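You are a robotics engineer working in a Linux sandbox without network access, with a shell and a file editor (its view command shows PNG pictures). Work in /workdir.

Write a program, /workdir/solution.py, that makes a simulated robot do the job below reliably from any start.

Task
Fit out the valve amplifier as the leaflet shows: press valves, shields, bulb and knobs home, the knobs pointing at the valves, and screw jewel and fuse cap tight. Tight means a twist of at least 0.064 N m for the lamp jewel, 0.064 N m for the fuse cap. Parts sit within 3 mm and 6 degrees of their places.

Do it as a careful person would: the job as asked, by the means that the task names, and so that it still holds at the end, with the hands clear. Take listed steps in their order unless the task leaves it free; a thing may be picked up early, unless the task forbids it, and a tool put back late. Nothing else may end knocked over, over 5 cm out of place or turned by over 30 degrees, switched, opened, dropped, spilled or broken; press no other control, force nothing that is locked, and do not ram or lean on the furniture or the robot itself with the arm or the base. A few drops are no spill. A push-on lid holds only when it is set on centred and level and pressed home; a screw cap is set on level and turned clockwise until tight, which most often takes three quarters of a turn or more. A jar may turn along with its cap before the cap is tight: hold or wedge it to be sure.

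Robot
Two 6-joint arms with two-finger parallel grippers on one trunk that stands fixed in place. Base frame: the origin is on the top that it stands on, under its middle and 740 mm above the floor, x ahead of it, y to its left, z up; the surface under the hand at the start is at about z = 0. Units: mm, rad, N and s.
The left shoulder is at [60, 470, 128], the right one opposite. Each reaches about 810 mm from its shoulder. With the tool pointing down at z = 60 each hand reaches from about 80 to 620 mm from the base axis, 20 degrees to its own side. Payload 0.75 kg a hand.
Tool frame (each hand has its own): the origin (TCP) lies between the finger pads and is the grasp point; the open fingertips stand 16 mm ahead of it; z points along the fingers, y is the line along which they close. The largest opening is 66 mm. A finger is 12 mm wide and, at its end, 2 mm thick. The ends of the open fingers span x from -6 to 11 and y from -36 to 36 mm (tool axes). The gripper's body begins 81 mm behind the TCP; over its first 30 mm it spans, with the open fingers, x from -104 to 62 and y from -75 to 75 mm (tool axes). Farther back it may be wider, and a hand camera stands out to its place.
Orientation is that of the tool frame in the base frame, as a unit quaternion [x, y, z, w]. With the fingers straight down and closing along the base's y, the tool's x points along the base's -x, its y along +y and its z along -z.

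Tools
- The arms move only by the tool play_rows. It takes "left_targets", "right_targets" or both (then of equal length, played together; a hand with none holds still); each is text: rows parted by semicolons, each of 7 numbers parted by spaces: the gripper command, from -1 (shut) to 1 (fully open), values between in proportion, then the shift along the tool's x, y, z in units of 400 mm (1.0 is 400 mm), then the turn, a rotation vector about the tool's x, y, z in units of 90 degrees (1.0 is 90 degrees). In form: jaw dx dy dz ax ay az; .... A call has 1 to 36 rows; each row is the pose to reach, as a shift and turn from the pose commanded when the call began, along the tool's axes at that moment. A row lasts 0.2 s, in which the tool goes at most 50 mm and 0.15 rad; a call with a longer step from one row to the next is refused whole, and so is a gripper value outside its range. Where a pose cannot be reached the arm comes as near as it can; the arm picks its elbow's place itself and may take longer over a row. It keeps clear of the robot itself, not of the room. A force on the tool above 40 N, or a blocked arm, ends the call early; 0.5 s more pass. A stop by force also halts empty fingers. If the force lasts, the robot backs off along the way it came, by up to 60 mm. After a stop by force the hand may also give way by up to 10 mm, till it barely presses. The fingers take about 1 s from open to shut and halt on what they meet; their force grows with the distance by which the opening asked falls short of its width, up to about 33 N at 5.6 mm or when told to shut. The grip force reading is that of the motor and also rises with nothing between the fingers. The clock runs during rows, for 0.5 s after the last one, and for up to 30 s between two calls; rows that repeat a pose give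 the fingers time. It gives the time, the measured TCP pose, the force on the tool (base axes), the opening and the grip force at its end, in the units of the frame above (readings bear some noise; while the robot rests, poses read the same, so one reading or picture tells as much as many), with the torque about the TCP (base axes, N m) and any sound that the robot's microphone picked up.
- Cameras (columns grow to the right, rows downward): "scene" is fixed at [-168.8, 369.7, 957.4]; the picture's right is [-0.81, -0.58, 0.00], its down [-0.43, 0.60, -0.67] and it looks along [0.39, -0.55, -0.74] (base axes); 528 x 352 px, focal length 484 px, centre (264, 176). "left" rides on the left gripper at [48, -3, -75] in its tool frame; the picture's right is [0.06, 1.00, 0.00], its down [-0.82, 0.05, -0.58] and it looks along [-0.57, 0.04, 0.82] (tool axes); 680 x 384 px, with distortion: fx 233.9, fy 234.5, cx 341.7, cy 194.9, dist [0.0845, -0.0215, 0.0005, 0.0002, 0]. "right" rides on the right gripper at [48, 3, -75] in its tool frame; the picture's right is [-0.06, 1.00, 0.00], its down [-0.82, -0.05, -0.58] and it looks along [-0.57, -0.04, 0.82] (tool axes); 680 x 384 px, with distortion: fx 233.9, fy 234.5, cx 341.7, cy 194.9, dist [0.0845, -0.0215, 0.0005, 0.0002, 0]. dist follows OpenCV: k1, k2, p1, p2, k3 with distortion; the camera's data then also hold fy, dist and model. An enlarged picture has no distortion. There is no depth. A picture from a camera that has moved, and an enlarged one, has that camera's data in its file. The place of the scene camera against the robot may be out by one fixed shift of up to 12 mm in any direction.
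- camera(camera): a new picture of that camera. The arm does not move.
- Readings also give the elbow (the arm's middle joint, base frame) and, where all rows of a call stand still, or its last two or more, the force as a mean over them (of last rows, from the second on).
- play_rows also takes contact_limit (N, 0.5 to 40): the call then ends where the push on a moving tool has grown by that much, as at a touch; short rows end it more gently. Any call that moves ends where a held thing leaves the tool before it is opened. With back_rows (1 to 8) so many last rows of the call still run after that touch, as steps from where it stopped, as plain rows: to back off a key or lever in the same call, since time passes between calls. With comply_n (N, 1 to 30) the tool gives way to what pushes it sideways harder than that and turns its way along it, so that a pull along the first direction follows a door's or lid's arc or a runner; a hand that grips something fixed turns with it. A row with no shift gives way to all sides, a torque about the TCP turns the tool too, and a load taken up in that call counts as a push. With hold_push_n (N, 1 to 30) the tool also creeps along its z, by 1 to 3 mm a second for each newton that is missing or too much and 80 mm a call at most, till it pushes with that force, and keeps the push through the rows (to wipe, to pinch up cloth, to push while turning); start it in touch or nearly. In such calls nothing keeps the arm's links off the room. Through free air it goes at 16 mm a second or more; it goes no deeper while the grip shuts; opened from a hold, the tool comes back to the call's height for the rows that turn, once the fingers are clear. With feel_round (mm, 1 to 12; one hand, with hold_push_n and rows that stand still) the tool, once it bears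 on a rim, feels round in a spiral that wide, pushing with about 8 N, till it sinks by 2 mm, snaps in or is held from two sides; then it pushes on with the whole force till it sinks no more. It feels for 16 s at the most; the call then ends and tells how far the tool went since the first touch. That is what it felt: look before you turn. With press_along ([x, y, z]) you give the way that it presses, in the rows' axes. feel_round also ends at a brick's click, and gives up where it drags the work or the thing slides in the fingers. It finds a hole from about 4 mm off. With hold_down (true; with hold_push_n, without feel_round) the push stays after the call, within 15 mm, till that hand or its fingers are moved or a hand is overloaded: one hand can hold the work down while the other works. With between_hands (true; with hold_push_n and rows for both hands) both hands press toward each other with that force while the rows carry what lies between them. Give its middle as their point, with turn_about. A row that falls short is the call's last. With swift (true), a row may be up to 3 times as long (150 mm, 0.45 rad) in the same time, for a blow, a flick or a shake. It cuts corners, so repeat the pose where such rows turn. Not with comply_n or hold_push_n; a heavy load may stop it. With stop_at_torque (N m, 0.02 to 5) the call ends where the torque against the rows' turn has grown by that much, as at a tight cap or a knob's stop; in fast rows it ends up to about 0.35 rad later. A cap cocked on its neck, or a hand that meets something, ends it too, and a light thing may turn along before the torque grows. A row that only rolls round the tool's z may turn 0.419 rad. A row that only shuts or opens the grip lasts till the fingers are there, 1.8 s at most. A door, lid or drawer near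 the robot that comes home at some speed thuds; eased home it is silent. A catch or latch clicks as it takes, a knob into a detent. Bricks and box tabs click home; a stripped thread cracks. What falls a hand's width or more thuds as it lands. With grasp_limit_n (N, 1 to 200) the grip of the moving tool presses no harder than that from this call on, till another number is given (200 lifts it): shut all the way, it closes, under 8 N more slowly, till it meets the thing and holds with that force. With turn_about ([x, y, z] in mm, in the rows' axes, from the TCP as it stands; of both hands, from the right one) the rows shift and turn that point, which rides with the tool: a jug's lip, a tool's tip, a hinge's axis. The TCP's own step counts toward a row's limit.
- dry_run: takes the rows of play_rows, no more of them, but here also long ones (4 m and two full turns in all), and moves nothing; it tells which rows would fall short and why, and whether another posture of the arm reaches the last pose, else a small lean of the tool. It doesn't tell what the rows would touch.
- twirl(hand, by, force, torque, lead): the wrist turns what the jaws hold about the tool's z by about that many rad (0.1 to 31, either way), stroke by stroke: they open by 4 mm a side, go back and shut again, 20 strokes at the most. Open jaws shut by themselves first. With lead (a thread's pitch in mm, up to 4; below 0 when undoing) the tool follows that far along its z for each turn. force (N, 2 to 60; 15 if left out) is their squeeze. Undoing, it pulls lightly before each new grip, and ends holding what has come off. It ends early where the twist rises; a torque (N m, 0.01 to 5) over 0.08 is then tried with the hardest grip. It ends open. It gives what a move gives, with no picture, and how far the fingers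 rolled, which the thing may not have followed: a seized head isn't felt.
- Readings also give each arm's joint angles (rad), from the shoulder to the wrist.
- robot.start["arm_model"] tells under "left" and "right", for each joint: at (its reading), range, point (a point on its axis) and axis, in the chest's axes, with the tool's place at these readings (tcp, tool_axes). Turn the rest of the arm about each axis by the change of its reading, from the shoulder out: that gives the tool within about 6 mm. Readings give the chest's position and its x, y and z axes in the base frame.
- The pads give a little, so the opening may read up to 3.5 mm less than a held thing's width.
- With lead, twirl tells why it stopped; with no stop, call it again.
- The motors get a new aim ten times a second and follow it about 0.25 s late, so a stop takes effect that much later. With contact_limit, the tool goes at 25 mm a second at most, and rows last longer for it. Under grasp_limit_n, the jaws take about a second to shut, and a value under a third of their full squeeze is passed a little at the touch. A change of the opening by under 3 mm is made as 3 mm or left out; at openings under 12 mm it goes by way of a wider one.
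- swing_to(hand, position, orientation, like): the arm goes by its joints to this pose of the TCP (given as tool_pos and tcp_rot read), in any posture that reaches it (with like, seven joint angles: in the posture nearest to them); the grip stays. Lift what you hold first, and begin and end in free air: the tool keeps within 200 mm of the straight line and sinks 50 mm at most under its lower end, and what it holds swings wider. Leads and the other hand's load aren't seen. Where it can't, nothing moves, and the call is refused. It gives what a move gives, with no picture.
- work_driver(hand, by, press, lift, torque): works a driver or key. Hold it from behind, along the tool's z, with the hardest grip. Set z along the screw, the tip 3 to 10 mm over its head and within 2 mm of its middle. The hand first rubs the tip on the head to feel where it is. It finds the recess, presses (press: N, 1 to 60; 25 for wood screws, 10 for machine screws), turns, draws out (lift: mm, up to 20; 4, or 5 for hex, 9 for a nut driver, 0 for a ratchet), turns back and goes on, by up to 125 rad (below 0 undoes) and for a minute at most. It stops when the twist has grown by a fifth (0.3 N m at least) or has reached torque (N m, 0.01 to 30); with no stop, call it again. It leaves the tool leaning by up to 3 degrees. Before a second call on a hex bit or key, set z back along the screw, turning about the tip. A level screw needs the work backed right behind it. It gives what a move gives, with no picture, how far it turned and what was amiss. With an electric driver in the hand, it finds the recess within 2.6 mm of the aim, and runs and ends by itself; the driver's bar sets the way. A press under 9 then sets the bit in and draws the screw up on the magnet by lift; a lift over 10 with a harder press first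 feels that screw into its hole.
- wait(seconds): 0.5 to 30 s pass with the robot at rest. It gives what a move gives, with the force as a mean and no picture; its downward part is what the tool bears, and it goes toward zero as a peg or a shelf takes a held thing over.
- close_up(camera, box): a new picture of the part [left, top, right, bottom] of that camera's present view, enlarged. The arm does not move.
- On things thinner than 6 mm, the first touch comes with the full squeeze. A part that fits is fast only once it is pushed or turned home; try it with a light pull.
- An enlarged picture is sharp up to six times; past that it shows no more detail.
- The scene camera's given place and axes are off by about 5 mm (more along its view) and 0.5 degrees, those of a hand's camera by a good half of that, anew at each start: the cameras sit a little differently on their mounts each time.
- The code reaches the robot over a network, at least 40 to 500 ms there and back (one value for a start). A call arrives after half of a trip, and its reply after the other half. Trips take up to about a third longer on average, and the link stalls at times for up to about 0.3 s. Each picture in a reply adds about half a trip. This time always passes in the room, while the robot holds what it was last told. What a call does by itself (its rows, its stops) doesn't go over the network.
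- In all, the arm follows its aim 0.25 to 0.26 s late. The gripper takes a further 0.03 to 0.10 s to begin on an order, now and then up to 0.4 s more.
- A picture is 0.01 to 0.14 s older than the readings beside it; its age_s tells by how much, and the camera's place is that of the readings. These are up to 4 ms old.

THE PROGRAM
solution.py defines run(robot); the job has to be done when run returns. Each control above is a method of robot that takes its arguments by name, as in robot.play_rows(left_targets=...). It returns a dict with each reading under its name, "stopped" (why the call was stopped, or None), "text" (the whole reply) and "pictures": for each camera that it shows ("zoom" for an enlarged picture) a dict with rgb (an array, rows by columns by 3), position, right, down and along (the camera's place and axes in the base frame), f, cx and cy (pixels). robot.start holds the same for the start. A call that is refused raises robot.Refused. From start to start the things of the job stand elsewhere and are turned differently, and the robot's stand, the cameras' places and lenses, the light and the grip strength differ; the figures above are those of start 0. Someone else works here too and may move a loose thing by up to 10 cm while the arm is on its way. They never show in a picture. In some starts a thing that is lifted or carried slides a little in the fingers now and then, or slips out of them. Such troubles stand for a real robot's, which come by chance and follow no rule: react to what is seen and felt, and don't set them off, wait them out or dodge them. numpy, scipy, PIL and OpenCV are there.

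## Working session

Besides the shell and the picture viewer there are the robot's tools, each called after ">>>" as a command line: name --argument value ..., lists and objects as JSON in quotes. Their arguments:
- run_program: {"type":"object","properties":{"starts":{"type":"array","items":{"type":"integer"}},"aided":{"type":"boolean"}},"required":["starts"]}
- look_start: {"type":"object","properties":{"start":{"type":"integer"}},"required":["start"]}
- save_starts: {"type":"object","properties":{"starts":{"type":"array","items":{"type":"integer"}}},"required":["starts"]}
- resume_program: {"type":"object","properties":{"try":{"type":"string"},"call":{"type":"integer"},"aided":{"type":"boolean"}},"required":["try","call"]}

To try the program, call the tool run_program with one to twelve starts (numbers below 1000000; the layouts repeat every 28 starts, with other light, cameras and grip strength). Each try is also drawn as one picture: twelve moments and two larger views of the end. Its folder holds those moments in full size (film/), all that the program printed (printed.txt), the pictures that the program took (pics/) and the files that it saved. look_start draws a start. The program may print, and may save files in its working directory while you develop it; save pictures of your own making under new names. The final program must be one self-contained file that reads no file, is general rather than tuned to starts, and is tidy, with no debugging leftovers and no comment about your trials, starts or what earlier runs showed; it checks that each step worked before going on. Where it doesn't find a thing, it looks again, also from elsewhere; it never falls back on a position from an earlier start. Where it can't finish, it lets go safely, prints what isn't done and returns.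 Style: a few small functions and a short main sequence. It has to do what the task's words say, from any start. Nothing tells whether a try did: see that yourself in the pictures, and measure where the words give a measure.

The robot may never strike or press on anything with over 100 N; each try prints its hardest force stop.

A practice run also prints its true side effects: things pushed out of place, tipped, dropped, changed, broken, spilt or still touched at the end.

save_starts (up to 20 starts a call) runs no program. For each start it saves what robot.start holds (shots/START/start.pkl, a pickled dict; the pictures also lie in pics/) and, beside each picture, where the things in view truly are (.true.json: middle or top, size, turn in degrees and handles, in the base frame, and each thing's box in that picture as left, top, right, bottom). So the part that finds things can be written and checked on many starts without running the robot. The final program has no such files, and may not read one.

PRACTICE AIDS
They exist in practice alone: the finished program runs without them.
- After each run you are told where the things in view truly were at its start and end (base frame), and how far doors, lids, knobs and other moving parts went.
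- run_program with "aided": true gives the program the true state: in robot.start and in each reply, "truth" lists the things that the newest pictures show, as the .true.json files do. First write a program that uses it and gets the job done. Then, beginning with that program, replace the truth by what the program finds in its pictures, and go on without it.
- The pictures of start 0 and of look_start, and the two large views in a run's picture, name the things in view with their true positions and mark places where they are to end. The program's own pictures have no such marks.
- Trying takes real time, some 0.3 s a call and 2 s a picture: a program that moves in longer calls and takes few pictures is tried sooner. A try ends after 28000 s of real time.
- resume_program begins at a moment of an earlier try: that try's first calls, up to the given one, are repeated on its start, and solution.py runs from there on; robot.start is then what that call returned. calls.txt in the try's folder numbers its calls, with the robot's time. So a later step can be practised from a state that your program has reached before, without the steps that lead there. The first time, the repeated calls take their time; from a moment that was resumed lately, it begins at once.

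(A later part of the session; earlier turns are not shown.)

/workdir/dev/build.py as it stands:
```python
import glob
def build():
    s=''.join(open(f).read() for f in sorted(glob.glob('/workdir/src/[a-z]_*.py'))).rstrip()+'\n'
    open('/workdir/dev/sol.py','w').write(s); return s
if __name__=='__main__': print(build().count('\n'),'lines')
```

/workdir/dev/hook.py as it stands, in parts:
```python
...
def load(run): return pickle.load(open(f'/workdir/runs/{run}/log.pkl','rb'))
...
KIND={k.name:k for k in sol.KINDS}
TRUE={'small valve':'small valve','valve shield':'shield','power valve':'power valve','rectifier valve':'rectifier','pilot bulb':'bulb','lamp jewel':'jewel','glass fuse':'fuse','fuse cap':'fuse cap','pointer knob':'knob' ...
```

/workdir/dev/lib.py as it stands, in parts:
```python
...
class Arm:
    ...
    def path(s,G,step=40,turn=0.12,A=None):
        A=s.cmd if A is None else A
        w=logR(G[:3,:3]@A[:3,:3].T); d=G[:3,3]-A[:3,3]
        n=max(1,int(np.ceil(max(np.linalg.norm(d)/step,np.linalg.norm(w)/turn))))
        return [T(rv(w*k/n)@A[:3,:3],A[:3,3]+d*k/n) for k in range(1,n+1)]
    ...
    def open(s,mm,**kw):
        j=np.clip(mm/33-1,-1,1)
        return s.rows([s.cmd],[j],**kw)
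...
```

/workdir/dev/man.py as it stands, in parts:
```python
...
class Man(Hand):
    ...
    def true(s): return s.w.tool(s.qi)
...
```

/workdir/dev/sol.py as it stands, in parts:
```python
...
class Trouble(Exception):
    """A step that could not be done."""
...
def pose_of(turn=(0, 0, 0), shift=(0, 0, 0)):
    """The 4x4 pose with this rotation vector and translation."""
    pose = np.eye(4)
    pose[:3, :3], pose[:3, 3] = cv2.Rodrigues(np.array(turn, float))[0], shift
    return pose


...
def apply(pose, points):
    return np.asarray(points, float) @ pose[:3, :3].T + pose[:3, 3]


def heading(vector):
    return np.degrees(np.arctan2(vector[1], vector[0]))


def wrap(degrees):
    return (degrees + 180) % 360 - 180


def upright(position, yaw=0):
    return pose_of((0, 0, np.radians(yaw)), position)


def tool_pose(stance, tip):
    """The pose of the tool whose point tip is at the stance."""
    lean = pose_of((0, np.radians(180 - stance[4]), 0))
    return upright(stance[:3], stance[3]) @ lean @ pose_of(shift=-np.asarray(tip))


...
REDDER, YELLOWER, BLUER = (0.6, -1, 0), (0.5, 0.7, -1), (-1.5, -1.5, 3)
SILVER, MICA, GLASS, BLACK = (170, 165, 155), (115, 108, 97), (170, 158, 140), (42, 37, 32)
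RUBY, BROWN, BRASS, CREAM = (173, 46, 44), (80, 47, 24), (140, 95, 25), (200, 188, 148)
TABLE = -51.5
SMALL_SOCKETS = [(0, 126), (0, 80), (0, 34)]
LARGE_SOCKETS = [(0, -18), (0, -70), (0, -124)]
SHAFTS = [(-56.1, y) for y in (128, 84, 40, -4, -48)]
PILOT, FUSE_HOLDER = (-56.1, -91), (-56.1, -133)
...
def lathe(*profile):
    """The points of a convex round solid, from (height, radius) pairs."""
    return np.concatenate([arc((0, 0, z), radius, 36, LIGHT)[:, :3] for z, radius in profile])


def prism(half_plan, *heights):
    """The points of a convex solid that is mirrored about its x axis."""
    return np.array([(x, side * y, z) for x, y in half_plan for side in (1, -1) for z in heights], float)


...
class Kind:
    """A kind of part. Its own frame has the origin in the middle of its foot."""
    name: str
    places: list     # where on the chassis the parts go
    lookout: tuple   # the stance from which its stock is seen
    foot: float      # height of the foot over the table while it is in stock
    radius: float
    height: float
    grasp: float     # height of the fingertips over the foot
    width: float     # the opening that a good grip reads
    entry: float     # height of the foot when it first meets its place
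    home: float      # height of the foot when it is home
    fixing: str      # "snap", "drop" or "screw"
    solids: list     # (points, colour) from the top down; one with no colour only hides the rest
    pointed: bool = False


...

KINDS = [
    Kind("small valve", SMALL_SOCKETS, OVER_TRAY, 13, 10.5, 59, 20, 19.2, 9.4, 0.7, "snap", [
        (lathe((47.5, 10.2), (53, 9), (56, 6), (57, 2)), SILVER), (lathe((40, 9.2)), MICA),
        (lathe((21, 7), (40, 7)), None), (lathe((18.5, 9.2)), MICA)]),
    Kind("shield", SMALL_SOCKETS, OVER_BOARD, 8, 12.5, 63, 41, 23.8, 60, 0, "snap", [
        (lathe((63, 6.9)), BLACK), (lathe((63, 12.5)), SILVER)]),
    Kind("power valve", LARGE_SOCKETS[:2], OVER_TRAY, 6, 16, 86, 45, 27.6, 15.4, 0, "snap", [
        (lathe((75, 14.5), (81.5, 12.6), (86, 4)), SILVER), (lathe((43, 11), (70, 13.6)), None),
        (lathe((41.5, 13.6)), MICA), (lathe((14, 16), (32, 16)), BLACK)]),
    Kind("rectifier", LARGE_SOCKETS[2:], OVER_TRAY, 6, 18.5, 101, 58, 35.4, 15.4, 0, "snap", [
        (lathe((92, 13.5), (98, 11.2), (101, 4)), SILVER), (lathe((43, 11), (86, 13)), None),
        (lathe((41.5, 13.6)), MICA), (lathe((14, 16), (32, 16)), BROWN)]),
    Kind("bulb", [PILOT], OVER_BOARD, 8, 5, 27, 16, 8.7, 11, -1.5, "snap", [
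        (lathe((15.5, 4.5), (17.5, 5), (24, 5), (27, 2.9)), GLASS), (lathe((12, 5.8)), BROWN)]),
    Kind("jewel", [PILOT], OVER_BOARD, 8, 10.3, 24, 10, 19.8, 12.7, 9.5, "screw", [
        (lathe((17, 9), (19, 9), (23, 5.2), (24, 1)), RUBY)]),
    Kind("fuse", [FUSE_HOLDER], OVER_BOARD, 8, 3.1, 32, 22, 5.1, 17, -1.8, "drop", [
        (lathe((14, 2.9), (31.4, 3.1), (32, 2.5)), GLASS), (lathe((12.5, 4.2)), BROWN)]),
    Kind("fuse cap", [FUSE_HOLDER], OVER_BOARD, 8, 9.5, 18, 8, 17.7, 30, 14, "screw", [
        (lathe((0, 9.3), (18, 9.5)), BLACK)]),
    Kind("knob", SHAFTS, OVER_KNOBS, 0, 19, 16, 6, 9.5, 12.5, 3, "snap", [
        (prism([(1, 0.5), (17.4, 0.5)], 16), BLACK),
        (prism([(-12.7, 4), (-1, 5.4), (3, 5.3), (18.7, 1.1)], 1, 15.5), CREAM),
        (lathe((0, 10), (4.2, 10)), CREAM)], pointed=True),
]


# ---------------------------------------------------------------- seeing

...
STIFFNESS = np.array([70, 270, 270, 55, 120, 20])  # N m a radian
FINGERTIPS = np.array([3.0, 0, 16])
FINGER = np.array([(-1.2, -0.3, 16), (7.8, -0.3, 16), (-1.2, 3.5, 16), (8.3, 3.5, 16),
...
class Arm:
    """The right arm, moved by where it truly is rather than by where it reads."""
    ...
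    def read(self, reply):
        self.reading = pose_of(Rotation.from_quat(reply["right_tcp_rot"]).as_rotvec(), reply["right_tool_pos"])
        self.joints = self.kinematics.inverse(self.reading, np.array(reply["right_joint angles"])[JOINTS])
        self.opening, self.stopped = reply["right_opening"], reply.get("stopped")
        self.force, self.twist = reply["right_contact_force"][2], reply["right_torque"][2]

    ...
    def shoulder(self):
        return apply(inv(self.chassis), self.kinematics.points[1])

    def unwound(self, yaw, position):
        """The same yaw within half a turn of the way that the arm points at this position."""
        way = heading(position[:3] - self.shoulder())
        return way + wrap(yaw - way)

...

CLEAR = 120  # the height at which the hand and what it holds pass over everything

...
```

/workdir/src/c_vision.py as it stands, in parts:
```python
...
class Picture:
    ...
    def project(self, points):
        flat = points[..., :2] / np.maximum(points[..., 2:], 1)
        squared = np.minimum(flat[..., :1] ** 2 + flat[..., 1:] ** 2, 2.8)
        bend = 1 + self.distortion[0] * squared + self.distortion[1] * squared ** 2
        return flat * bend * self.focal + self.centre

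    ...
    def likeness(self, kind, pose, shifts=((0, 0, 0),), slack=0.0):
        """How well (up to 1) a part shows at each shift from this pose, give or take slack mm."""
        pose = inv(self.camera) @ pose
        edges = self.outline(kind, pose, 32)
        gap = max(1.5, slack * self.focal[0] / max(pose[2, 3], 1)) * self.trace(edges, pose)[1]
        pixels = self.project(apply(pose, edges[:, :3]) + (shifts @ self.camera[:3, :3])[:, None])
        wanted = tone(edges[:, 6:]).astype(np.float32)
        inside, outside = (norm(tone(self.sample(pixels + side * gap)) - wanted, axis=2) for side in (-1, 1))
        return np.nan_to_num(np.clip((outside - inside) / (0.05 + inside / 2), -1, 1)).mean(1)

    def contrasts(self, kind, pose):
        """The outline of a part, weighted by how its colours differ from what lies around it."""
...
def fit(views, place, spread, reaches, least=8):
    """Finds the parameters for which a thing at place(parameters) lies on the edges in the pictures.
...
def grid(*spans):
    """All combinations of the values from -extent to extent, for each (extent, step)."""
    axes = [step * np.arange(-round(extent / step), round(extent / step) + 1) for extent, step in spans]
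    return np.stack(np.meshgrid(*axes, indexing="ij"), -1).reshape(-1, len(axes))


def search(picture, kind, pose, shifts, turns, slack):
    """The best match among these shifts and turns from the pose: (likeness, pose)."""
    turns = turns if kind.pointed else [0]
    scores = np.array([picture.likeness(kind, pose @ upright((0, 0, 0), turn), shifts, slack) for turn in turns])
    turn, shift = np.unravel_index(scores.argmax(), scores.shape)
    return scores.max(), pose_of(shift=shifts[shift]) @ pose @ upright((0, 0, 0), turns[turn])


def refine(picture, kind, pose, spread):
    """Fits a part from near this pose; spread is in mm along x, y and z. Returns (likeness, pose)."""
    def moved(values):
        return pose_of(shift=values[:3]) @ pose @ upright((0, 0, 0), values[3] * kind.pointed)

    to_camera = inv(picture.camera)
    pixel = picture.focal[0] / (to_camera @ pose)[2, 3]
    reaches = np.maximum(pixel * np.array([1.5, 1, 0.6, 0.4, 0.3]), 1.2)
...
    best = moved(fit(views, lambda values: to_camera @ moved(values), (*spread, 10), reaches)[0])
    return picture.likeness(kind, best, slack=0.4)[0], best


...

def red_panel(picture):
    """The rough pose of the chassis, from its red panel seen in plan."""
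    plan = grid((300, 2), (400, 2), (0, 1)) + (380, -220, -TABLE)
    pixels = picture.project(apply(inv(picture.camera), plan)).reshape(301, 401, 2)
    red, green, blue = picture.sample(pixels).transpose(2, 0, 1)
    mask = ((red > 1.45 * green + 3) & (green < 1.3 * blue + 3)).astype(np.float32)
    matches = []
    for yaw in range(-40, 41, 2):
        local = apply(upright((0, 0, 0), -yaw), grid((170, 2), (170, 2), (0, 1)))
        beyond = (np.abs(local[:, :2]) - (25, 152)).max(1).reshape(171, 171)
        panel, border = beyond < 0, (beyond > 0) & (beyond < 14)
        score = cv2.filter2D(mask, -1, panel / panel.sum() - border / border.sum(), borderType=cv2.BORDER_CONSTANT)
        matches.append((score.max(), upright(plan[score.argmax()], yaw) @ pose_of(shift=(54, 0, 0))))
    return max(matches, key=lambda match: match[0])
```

View /workdir/view/a.png

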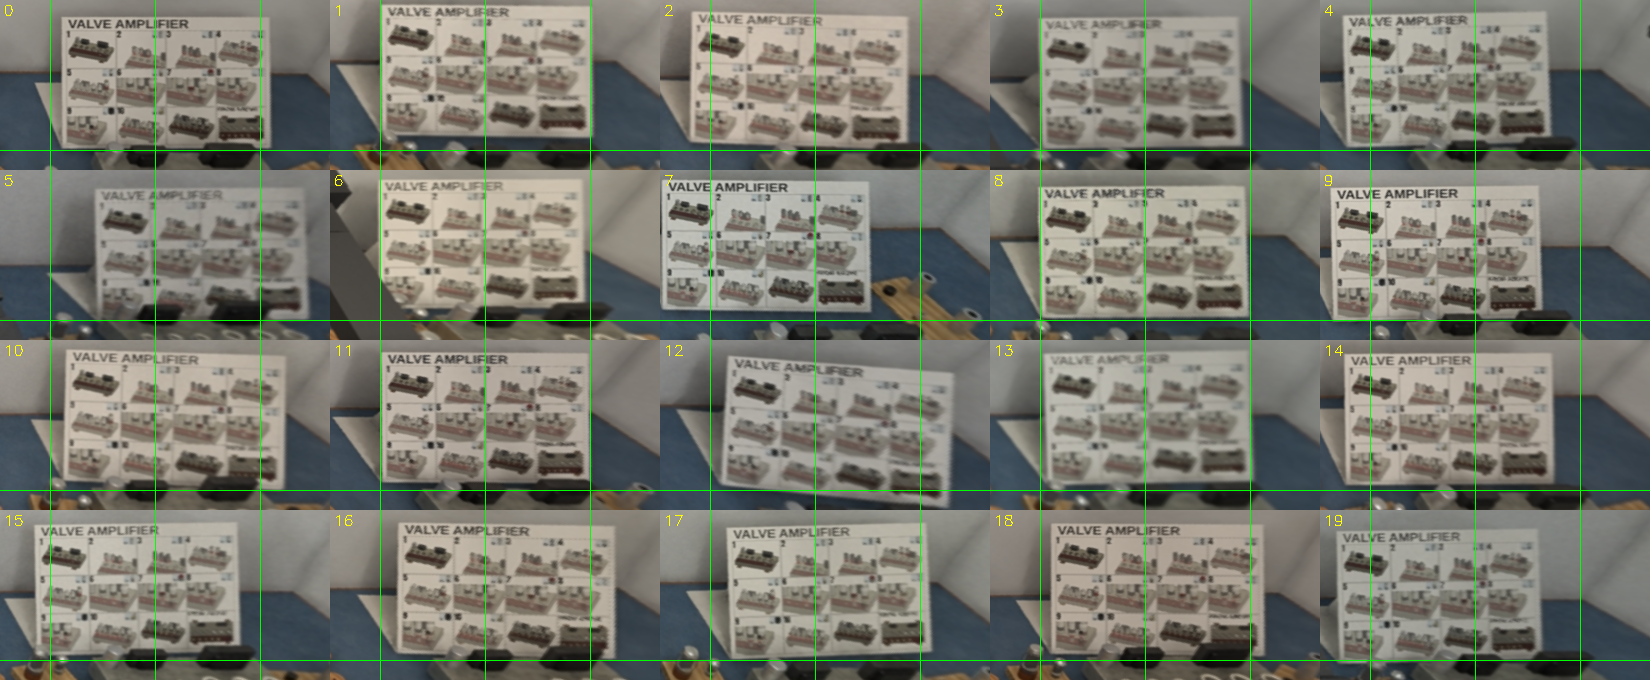

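```bash
cd /workdir; python - <<'E'
s=open('src/b_models.py').read()
a=s.index('KINDS = [')
s=s[:a]+'''KINDS = [
    Kind("small valve", SMALL_SOCKETS, OVER_TRAY, 13, 10.5, 59, 23, 19.2, 9.4, 0.7, "snap", [
        (lathe((47.5, 10.2), (53, 9), (56, 6), (57, 2)), SILVER), (lathe((40, 9.2)), MICA),
        (lathe((7, 10.2), (47.5, 10.2)), SMOKE)]),
    Kind("shield", SMALL_SOCKETS, OVER_BOARD, 8, 12.5, 63, 45, 23.8, 60, 0, "snap", [
        (lathe((63, 6.9)), BLACK), (lathe((63, 12.5)), SILVER)]),
    Kind("power valve", LARGE_SOCKETS[:2], OVER_TRAY, 6, 16, 86, 48, 27.6, 15.4, 0, "snap", [
        (lathe((75, 14.5), (81.5, 12.6), (86, 4)), SILVER), (lathe((43, 11), (70, 13.6)), None),
        (lathe((41.5, 13.6)), MICA), (lathe((14, 16), (32, 16)), BLACK)]),
    Kind("rectifier", LARGE_SOCKETS[2:], OVER_TRAY, 6, 18.5, 101, 60, 35.4, 15.4, 0, "snap", [
        (lathe((92, 13.5), (98, 11.2), (101, 4)), SILVER), (lathe((43, 11), (86, 13)), None),
        (lathe((41.5, 13.6)), MICA), (lathe((14, 16), (32, 16)), BROWN)]),
    Kind("bulb", [PILOT], OVER_BOARD, 8, 5, 27, 20, 8.7, 11, -1.5, "snap", [
        (lathe((15.5, 4.5), (17.5, 5), (24, 5), (27, 2.9)), GLASS), (lathe((12, 5.8)), BROWN)]),
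    Kind("jewel", [PILOT], OVER_BOARD, 8, 10.3, 24, 13, 19.8, 12.7, 9.5, "screw", [
        (lathe((17, 9), (19, 9), (23, 5.2), (24, 1)), RUBY)]),
    Kind("fuse", [FUSE_HOLDER], OVER_BOARD, 8, 3.1, 32, 26, 5.1, 17, -1.8, "drop", [
        (lathe((31.4, 3.1), (32, 2.5)), SILVER), (lathe((14, 2.9), (31.4, 3.1)), GLASS)]),
    Kind("fuse cap", [FUSE_HOLDER], OVER_BOARD, 8, 9.5, 18, 12, 17.7, 30, 14, "screw", [
        (lathe((18, 9.5)), SLATE), (lathe((0, 9.3), (18, 9.5)), BLACK)]),
    Kind("knob", SHAFTS, OVER_KNOBS, 0, 19, 16, 10.5, 9.5, 12.5, 3, "snap", [
        (prism([(1, 0.5), (17.4, 0.5)], 16), BLACK),
        (prism([(-12.7, 4), (-1, 5.4), (3, 5.3), (18.7, 1.1)], 1, 15.5), CREAM),
        (lathe((0, 10), (4.2, 10)), CREAM)], pointed=True),
]


'''
s=s.replace("SILVER, MICA, GLASS, BLACK = (170, 165, 155), (115, 108, 97), (170, 158, 140), (42, 37, 32)","SILVER, MICA, GLASS, SMOKE = (170, 165, 155), (110, 103, 93), (170, 158, 140), (112, 98, 80)\nSLATE, BLACK = (54, 52, 50), (46, 38, 29)")
s=s.replace("# height of the fingertips over the foot","# height of the pads' middle over the foot")
open('src/b_models.py','w').write(s)
s=open('src/d_arm.py').read()
s=s.replace("FINGERTIPS = np.array([3.0, 0, 16])","PADS = np.array([3.0, 0, 12])").replace("FINGERTIPS","PADS").replace("CLEAR = 120","CLEAR = 124")
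open('src/d_arm.py','w').write(s)
s=open('src/c_vision.py').read()
a=s.index('def refine'); b=s.index('def red_panel')
s=s[:a]+'''def refine(picture, kind, pose, spread, lean=1e-4):
    """Fits a part from near this pose: (likeness, pose). It may shift by about spread mm along its axes and lean."""
    middle = pose_of(shift=(0, 0, kind.grasp))

    def moved(values):
        return pose @ middle @ pose_of((0, values[3], values[4] * kind.pointed), values[:3]) @ inv(middle)

    to_camera = inv(picture.camera)
    pixel = picture.focal[0] / (to_camera @ pose @ middle)[2, 3]
    reaches = np.maximum(pixel * np.array([1.5, 1, 0.6, 0.4, 0.3]), 1.2)
    views = [(picture, lambda seen: picture.contrasts(kind, seen))]
    best = moved(fit(views, lambda values: to_camera @ moved(values), (*spread, lean, 0.2), reaches)[0])
    return picture.likeness(kind, best, slack=0.4)[0], best


def sightings(picture, kind, foot):
    """Parts of this kind anywhere on the table in view, the likeliest first: (likeness, pose)."""
    cells = grid((330, 30), (420, 30), (0, 1)) + (-45, 0, TABLE + foot)
    pixels = picture.project(apply(inv(picture.camera), cells))
    in_view = (np.abs(pixels - (340, 192)) < (360, 212)).all(1)
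    on_chassis = (np.abs(cells[:, :2]) < (70, 145)).all(1)
    shifts = grid((15, 2), (15, 2), (0, 1))
    rough = [search(picture, kind, upright(cell), shifts, range(0, 360, 30), 1.5) for cell in cells[in_view & ~on_chassis]]
    found = []
    for _, pose in sorted(rough, key=lambda match: -match[0])[:4 * len(kind.places) + 4]:
        pose = search(picture, kind, pose, grid((10, 1), (10, 1), (0, 1)), range(-30, 211, 15), 0.7)[1]
        found.append(refine(picture, kind, pose, (2, 2, 0.5)))
    kept = []
    for likeness, pose in sorted(found, key=lambda match: -match[0]):
        if all(norm(pose[:2, 3] - other[:2, 3]) > 20 for _, other in kept):
            kept.append((likeness, pose))
    return kept


'''+s[b:]
s=s.replace('''"""How well (up to 1) a part shows at each shift from this pose, give or take slack mm."""''','''"""How well (up to 1) a part shows at each shift along its own axes, give or take slack mm."""''')
s=s.replace("(shifts @ self.camera[:3, :3])[:, None]","(shifts @ pose[:3, :3].T)[:, None]")
s=s.replace("return scores.max(), pose_of(shift=shifts[shift]) @ pose @ upright((0, 0, 0), turns[turn])","return scores.max(), pose @ upright((0, 0, 0), turns[turn]) @ pose_of(shift=shifts[shift])")
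open('src/c_vision.py','w').write(s)
E
cat > src/f_plan.py <<'E'
# ---------------------------------------------------------------- room for the hand

class Bench:
    """Where the parts are: (kind, pose) for the loose ones and for those that are fitted."""

    def __init__(self):
        self.loose, self.fitted = [], []

    def obstacles(self, but):
        """Rounded boxes (x, y, half length, half width, rounding, top) for all that is not at but."""
        boxes = [(0, 0, 80, 153, 2, 0), (57, 0, 24, 148, 2, 55)]
        for kind, pose in self.loose + self.fitted:
            if norm(pose[:2, 3] - but[:2]) > 10:
                boxes.append((*pose[:2, 3], 0, 0, kind.radius, pose[2, 3] + kind.height))
        # The leaflet leans back behind the chassis, but not where a part stands.
        right = max([-330] + [pose[1, 3] + 50 for _, pose in self.loose if pose[0, 3] > 110 and pose[1, 3] < 0])
        for x in range(115, 260, 15):
            boxes.append((x + 100, (330 + right) / 2, 98, (330 - right) / 2, 2, TABLE + 1.8 * (x - 100)))
        return np.array(boxes)


def hand_points(opening):
    """Points on the fingers, their rail, the camera and the motor block, in the tool frame."""
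    points = [grid((22, 22), (79, 8), (0, 1)) + (0, 0, -73), grid((11, 11), (18, 9), (0, 1)) + (53, 0, -73),
              grid((27, 9), (32, 8), (0, 1)) + (-88, 0, -97)]
    for back in range(0, 90, 8):
        outside, half = min(2 + 0.42 * back, 26), min(4.5 + 0.38 * back, 29)
        section = grid((half, half / 2), (outside / 2, outside / 2), (0, 1)) + (3 - 0.05 * back, (opening + outside) / 2, 16 - back)
        points += [section, section * (1, -1, 1)]
    return np.concatenate(points)


def clearance(arm, stance, hand, obstacles):
    """The hand's gap to the obstacles at a stance, or less where the arm is near its limits."""
    tool = tool_pose(stance, PADS)
    points = apply(tool, hand)[:, None]
    beside = norm(np.maximum(np.abs(points[..., :2] - obstacles[:, :2]) - obstacles[:, 2:4], 0), axis=2) - obstacles[:, 4]
    over = points[..., 2] - obstacles[:, 5]
    gap = np.where(over > 0, np.hypot(np.maximum(beside, 0), over), beside).min()
    wrist = apply(tool, (0, 0, -200)) - arm.shoulder()
    lifted = wrist + (0, 0, 110)
    return min(gap, 593 - norm(lifted), norm(wrist[:2]) - 120, 165 - abs(wrap(stance[3] - heading(wrist))))


def stances(arm, bench, kind, foot, yaws, pitch):
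    """(clearance, stance) for gripping a part that has its foot here, for each yaw."""
    hand, obstacles = hand_points(kind.width + 14), bench.obstacles(foot)
    options = [np.r_[foot + (0, 0, kind.grasp), arm.unwound(yaw, foot), pitch] for yaw in yaws]
    return [(clearance(arm, stance, hand, obstacles), stance) for stance in options]


def plan(arm, bench, kind, pose, place):
    """The stances in which to take a part and to fit it, with the same lean: the roomiest and plainest."""
    def merit(option):
        gap, stance = option
        return min(gap, 9) - abs(stance[3] - heading(stance[:3] - arm.shoulder())) / 50 - stance[4] / 20

    all_round, pointer = range(0, 360, 10), heading(pose[:3, 0])
    choices = [([pointer], [0]), ([pointer + 180], [180])] if kind.pointed else [(all_round, all_round)]
    pairs = []
    for pitch in (0, 10, 20, 30, 40):
        for taking, fitting in choices:
            pairs.append((max(stances(arm, bench, kind, pose[:3, 3], taking, pitch), key=merit),
                          max(stances(arm, bench, kind, np.r_[place, kind.home], fitting, pitch), key=merit)))
    take, put = max(pairs, key=lambda pair: merit(pair[0]) + merit(pair[1]))
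    if min(take[0], put[0]) < 0:
        raise Trouble("there is no room for the hand")
    return take[1], put[1]


def sweep(arm, bench, kind, place, pitch):
    """The widest free stroke for screwing at a place: its first and last yaw."""
    ahead = heading(np.r_[place, 0] - arm.shoulder())
    yaws = ahead + np.arange(-120, 121, 5)
    free = [gap > 3 for gap, _ in stances(arm, bench, kind, np.r_[place, kind.home], yaws, pitch)]
    spans = [(last - first, yaws[last], yaws[first]) for last in range(len(yaws)) for first in range(last)
             if all(free[first:last + 1])]
    if not spans:
        raise Trouble("there is no room to turn it")
    return max(spans)[1:]


E
cat > dev/t_plan.py <<'E'
from hook import *
from sol import *
import json,glob
class R: pass
for s in range(20):
    st=pickle.load(open(f'/workdir/shots/{s}/start.pkl','rb')); r=R(); r.start=st; a=Arm(r); a.chassis=upright((378,-210,51.5))
    Tt={}
    for f in glob.glob(f'/workdir/shots/{s}/pics/*.true.json'):
        for t in json.load(open(f))['things']:
            if t['name'] in TRUE: Tt[tuple(t['centre'])]=t
    for d in glob.glob(f'/workdir/runs/024_start{s}'):
        for rr in load(os.path.basename(d)):
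            for t in rr['truth'] or []:
                if t['name'] in TRUE: Tt[tuple(t['centre'])]=t
    b=Bench()
    for t in Tt.values():
        k=KIND[TRUE[t['name']]]; P=inv(a.chassis)@upright(t['centre'],t['yaw']+90); P[2,3]=TABLE+k.foot; b.loose.append((k,P))
    out=str(s)
    for k in KINDS:
        out+=' |'+k.name[:2]
        for place in k.places:
            c=[x for x in b.loose if x[0] is k]
            if c:
                x=max(c,key=lambda x:norm(x[1][:3,3]-a.shoulder()))
                try:
                    t,p=plan(a,b,k,x[1],place); g=[stances(a,b,k,u[:3]-(0,0,k.grasp),[u[3]],u[4])[0][0] for u in (t,p)]
                    if min(g)<7 or s==0 or t[4]>30: out+=' p%d %d(%d)>%d(%d)'%(t[4],t[3],g[0],p[3],g[1])
                    if k.fixing=='screw' and (s==0 or t[4]): out+=' sweep %d %d'%sweep(a,b,k,place,t[4])
                except Trouble as e: out+=' NONE'
                b.loose=[y for y in b.loose if y is not x]
            b.fitted.append((k,upright((*place,k.home))))
    print(out,flush=True)
E
cd dev; python build.py; time python t_plan.py
```

```text
697 lines
0 |sm p20 90(9)>20(12) p30 59(10)>39(9) p30 70(27)>40(9) |sh p0 0(21)>0(6) p10 -10(37)>49(5) p20 -19(35)>40(9) |po p20 70(15)>39(9) p20 69(67)>39(9) |re p30 60(28)>29(10) |bu p10 -9(35)>10(10) |je p10 0(42)>10(9) sweep 17 -27 |fu p10 0(17)>29(12) |fu p10 40(10)>29(9) sweep 50 -29 |kn p0 34(37)>0(9) NONE p0 -25(52)>0(7)
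1 |sm NONE p30 10(0)>39(9) p20 99(9)>30(6) |sh p0 0(31)>0(6) p10 0(37)>49(5) |po |re p40 40(12)>29(12) |bu |je sweep 17 -27 |fu |fu sweep 80 -64 |kn
2 |sm |sh p0 0(29)>0(6) p10 0(35)>49(5) |po |re |bu |je sweep 17 -27 |fu |fu sweep 50 -29 |kn
3 |sm p20 49(2)>20(12) p20 60(13)>30(6) |sh p0 0(31)>0(6) p10 0(37)>50(5) |po |re p40 59(27)>30(12) |bu |je sweep 17 -27 |fu |fu sweep 80 -64 |kn p40 33(3)>0(7) NONE
4 |sm |sh p0 -9(33)>0(6) p10 -10(36)>50(5) |po |re |bu |je sweep 17 -27 |fu |fu sweep 50 -29 |kn
5 |sm p20 79(6)>20(12) |sh p0 -10(34)>0(6) p10 -10(33)>50(5) |po |re |bu |je sweep 17 -27 |fu |fu sweep 50 -29 |kn
6 |sm NONE p20 29(4)>30(6) |sh p0 0(33)>0(6) p10 0(35)>50(5) |po |re p40 39(9)>30(12) |bu |je sweep 37 -42 |fu |fu sweep 65 -44 |kn p30 -9(5)>0(7)
7 |sm p20 50(2)>19(12) |sh p0 0(23)>0(6) p10 0(38)>50(5) |po |re p40 59(27)>29(12) |bu |je sweep 17 -27 |fu |fu sweep 80 -64 |kn NONE p10 80(5)>0(7)
8 |sm p20 29(0)>20(12) |sh p0 -10(33)>0(6) p10 -9(36)>50(5) |po |re p40 50(20)>30(12) |bu |je sweep 17 -27 |fu |fu sweep 50 -29 |kn
9 |sm p10 39(1)>10(12) |sh p0 0(33)>0(6) p10 0(35)>50(5) |po |re |bu |je sweep 17 -27 |fu |fu sweep 50 -29 |kn
10 |sm NONE |sh p0 0(33)>0(6) p10 0(35)>50(5) |po |re |bu |je sweep 17 -27 |fu |fu sweep 50 -29 |kn
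11 |sm |sh p10 0(37)>50(5) |po |re |bu |je sweep 17 -27 |fu |fu sweep 50 -29 |kn
12 |sm |sh p0 0(31)>0(6) p10 0(35)>49(5) |po |re |bu |je sweep 17 -27 |fu |fu sweep 50 -29 |kn NONE NONE
13 |sm p30 10(2)>40(9) |sh p0 -9(33)>0(6) p10 -9(37)>49(5) |po |re |bu |je sweep 17 -27 |fu |fu sweep 50 -29 |kn NONE
14 |sm p20 59(1)>20(12) p30 40(6)>39(9) |sh p0 0(27)>0(6) p10 -9(38)>49(5) |po |re |bu |je sweep 17 -27 |fu |fu sweep 50 -29 |kn NONE
15 |sm p20 50(1)>20(12) p30 30(4)>40(9) |sh p0 0(32)>0(6) p10 0(35)>50(5) |po |re p40 60(26)>29(12) |bu |je sweep 17 -27 |fu |fu sweep 50 -29 |kn p40 -48(11)>0(6)
16 |sm |sh p0 0(33)>0(6) p10 0(35)>49(5) |po |re |bu |je sweep 17 -27 |fu |fu sweep 50 -29 |kn
17 |sm NONE p30 19(5)>40(9) |sh p0 0(16)>0(6) p10 0(37)>50(5) |po |re p40 50(13)>29(12) |bu |je sweep 17 -27 |fu |fu sweep 50 -29 |kn
18 |sm p20 40(2)>20(12) |sh p0 0(19)>0(6) p10 -10(29)>50(5) |po |re p40 60(27)>29(12) |bu |je sweep 17 -27 |fu |fu sweep 50 -29 |kn p30 -16(4)>0(7)
19 |sm p20 70(5)>19(12) |sh p0 -9(33)>0(6) p10 0(34)>49(5) |po |re p40 60(33)>30(12) |bu |je sweep 17 -27 |fu |fu sweep 50 -29 |kn
real	2m9.135s
user	2m9.087s
sys	0m0.160s
```

```bash
cd /workdir; ls; ls dev src; cat src/a_base.py src/b_models.py
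```

```text
dev
pics
runs
shots
solution.py
src
start0
view
dev:
__pycache__
ba0.pkl
ba0.py
ba1.py
ba2.pkl
ba2.py
ba3.py
build.py
cal.py
err0.pkl
err0.py
err1.py
err2.py
err3.py
exp.py
fing.pkl
fing.py
fing2.py
fr.py
geo.py
geo2.py
gt.pkl
hook.py
lib.py
man.py
montage.py
per.py
plot.py
sh.py
showlog.py
sol.py
stiff.py
t_col.py
t_find.py
t_fp.py
t_marg.py
t_plan.py
vis.py

src:
a_base.py
b_models.py
c_vision.py
d_arm.py
e_cal.py
f_plan.py
"""Fits out the valve amplifier with the right arm and its hand camera.

Lengths are in mm. Places are given in the chassis frame: its origin lies on the chassis top in the
row of sockets, x runs from the front panel to the valves, y along the row and z up. A stance is
(x, y, z, yaw, pitch): where the working point of the hand is, and how the hand is turned and leans
outward, in degrees.
"""
from dataclasses import dataclass

import cv2
import numpy as np
from numpy.linalg import inv, norm
from scipy.optimize import least_squares
from scipy.spatial.transform import Rotation


class Trouble(Exception):
    """A step that could not be done."""


# ---------------------------------------------------------------- geometry

def pose_of(turn=(0, 0, 0), shift=(0, 0, 0)):
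    """The 4x4 pose with this rotation vector and translation."""
    pose = np.eye(4)
    pose[:3, :3], pose[:3, 3] = cv2.Rodrigues(np.array(turn, float))[0], shift
    return pose


def pose_from_axes(axes, position):
    return pose_of(Rotation.from_matrix(np.transpose(axes)).as_rotvec(), position)


def turn_of(pose):
    return Rotation.from_matrix(pose[:3, :3]).as_rotvec()


def apply(pose, points):
    return np.asarray(points, float) @ pose[:3, :3].T + pose[:3, 3]


def heading(vector):
    return np.degrees(np.arctan2(vector[1], vector[0]))


def wrap(degrees):
    return (degrees + 180) % 360 - 180


def upright(position, yaw=0):
    return pose_of((0, 0, np.radians(yaw)), position)


def tool_pose(stance, tip):
    """The pose of the tool whose point tip is at the stance."""
    lean = pose_of((0, np.radians(180 - stance[4]), 0))
    return upright(stance[:3], stance[3]) @ lean @ pose_of(shift=-np.asarray(tip))


def raised(stance, height):
    return stance + np.array([0, 0, height, 0, 0])


# ---------------------------------------------------------------- what things look like
# An edge list has one row for each point: place, tangent (the inside lies to its left) and the
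# weights on red, green and blue by which the inside exceeds the outside.

LIGHT, DARK = np.full(3, 1 / 3), np.full(3, -1 / 3)
REDDER, YELLOWER, BLUER = (0.6, -1, 0), (0.5, 0.7, -1), (-1.5, -1.5, 3)
SILVER, MICA, GLASS, SMOKE = (170, 165, 155), (110, 103, 93), (170, 158, 140), (112, 98, 80)
SLATE, BLACK = (54, 52, 50), (46, 38, 29)
RUBY, BROWN, BRASS, CREAM = (173, 46, 44), (80, 47, 24), (140, 95, 25), (200, 188, 148)

TABLE = -51.5
SMALL_SOCKETS = [(0, 126), (0, 80), (0, 34)]
LARGE_SOCKETS = [(0, -18), (0, -70), (0, -124)]
SHAFTS = [(-56.1, y) for y in (128, 84, 40, -4, -48)]
PILOT, FUSE_HOLDER = (-56.1, -91), (-56.1, -133)


def arc(centre, radius, count, colour, first=0, last=360):
    angles = np.radians(np.linspace(first, last, count, endpoint=False))
    cos, sin, flat = np.cos(angles), np.sin(angles), np.zeros(count)
    return np.c_[centre + radius * np.c_[cos, sin, flat], -sin, cos, flat, np.tile(colour, (count, 1))]


def line(start, end, count, colour):
    way = np.subtract(end, start)
    points = start + (np.arange(count)[:, None] + 0.5) / count * way
    return np.c_[points, np.tile(np.r_[way / norm(way), colour], (count, 1))]


def chassis_edges():
    """Socket rims and flanges, the red panel, the shafts with their marks and the lamp holder."""
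    edges = [arc((*PILOT, 11), 9.6, 24, LIGHT)]
    for sockets, height, rim, flange in ((SMALL_SOCKETS, 9.4, 10.65, 15.6), (LARGE_SOCKETS, 15.4, 16.05, 20.15)):
        for socket in sockets:
            edges += [arc((*socket, height), rim, 40, LIGHT), arc((*socket, 0.8), flange, 16, BLUER, 90, 270)]
    panel = [(-29.1, -151.7, 0), (-29.1, 151.7, 0), (-78.8, 151.7, 0), (-78.8, -151.7, 0)]
    edges += [line(panel[k - 1], panel[k], (20, 100)[k % 2], REDDER) for k in range(4)]
    for x, y in SHAFTS:
        edges += [arc((x, y, 12.5), 3, 8, YELLOWER, -90, 90),
                  line((-36, y + 0.4, 0), (-31, y + 0.4, 0), 5, DARK),
                  line((-31, y - 0.4, 0), (-36, y - 0.4, 0), 5, DARK)]
    return np.concatenate(edges)


def finger_edges(opening):
    """The outer side, the end and the inner side of both fingers, in the tool frame."""
    sides = [((16.12, 19.6, -23.77), (8.52, 4.4, 12.52), 24), ((7.79, -0.09, 16), (0.6, -0.14, 16), 4),
             ((-2.43, 0.1, 12.71), (-22.04, 5.67, -39.89), 30)]
    finger = np.concatenate([line(*side, DARK) for side in sides])
    finger[:, 1] += opening / 2
    return np.r_[finger, finger * (1, -1, 1, -1, 1, -1, 1, 1, 1)]


def lathe(*profile):
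    """The points of a convex round solid, from (height, radius) pairs."""
    return np.concatenate([arc((0, 0, z), radius, 36, LIGHT)[:, :3] for z, radius in profile])


def prism(half_plan, *heights):
    """The points of a convex solid that is mirrored about its x axis."""
    return np.array([(x, side * y, z) for x, y in half_plan for side in (1, -1) for z in heights], float)


@dataclass(eq=False)
class Kind:
    """A kind of part. Its own frame has the origin in the middle of its foot."""
    name: str
    places: list     # where on the chassis the parts go
    lookout: tuple   # the stance from which its stock is seen
    foot: float      # height of the foot over the table while it is in stock
    radius: float
    height: float
    grasp: float     # height of the pads' middle over the foot
    width: float     # the opening that a good grip reads
    entry: float     # height of the foot when it first meets its place
    home: float      # height of the foot when it is home
    fixing: str      # "snap", "drop" or "screw"
    solids: list     # (points, colour) from the top down; one with no colour only hides the rest
    pointed: bool = False


OVER_TRAY, OVER_BOARD, OVER_KNOBS = (-70, 105, 210, 90, 25), (5, -135, 250, -90, 18), (-205, -5, 240, 0, 5)

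KINDS = [
    Kind("small valve", SMALL_SOCKETS, OVER_TRAY, 13, 10.5, 59, 23, 19.2, 9.4, 0.7, "snap", [
        (lathe((47.5, 10.2), (53, 9), (56, 6), (57, 2)), SILVER), (lathe((40, 9.2)), MICA),
        (lathe((7, 10.2), (47.5, 10.2)), SMOKE)]),
    Kind("shield", SMALL_SOCKETS, OVER_BOARD, 8, 12.5, 63, 45, 23.8, 60, 0, "snap", [
        (lathe((63, 6.9)), BLACK), (lathe((63, 12.5)), SILVER)]),
    Kind("power valve", LARGE_SOCKETS[:2], OVER_TRAY, 6, 16, 86, 48, 27.6, 15.4, 0, "snap", [
        (lathe((75, 14.5), (81.5, 12.6), (86, 4)), SILVER), (lathe((43, 11), (70, 13.6)), None),
        (lathe((41.5, 13.6)), MICA), (lathe((14, 16), (32, 16)), BLACK)]),
    Kind("rectifier", LARGE_SOCKETS[2:], OVER_TRAY, 6, 18.5, 101, 60, 35.4, 15.4, 0, "snap", [
        (lathe((92, 13.5), (98, 11.2), (101, 4)), SILVER), (lathe((43, 11), (86, 13)), None),
        (lathe((41.5, 13.6)), MICA), (lathe((14, 16), (32, 16)), BROWN)]),
    Kind("bulb", [PILOT], OVER_BOARD, 8, 5, 27, 20, 8.7, 11, -1.5, "snap", [
        (lathe((15.5, 4.5), (17.5, 5), (24, 5), (27, 2.9)), GLASS), (lathe((12, 5.8)), BROWN)]),
    Kind("jewel", [PILOT], OVER_BOARD, 8, 10.3, 24, 13, 19.8, 12.7, 9.5, "screw", [
        (lathe((17, 9), (19, 9), (23, 5.2), (24, 1)), RUBY)]),
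    Kind("fuse", [FUSE_HOLDER], OVER_BOARD, 8, 3.1, 32, 26, 5.1, 17, -1.8, "drop", [
        (lathe((31.4, 3.1), (32, 2.5)), SILVER), (lathe((14, 2.9), (31.4, 3.1)), GLASS)]),
    Kind("fuse cap", [FUSE_HOLDER], OVER_BOARD, 8, 9.5, 18, 12, 17.7, 30, 14, "screw", [
        (lathe((18, 9.5)), SLATE), (lathe((0, 9.3), (18, 9.5)), BLACK)]),
    Kind("knob", SHAFTS, OVER_KNOBS, 0, 19, 16, 10.5, 9.5, 12.5, 3, "snap", [
        (prism([(1, 0.5), (17.4, 0.5)], 16), BLACK),
        (prism([(-12.7, 4), (-1, 5.4), (3, 5.3), (18.7, 1.1)], 1, 15.5), CREAM),
        (lathe((0, 10), (4.2, 10)), CREAM)], pointed=True),
]
```

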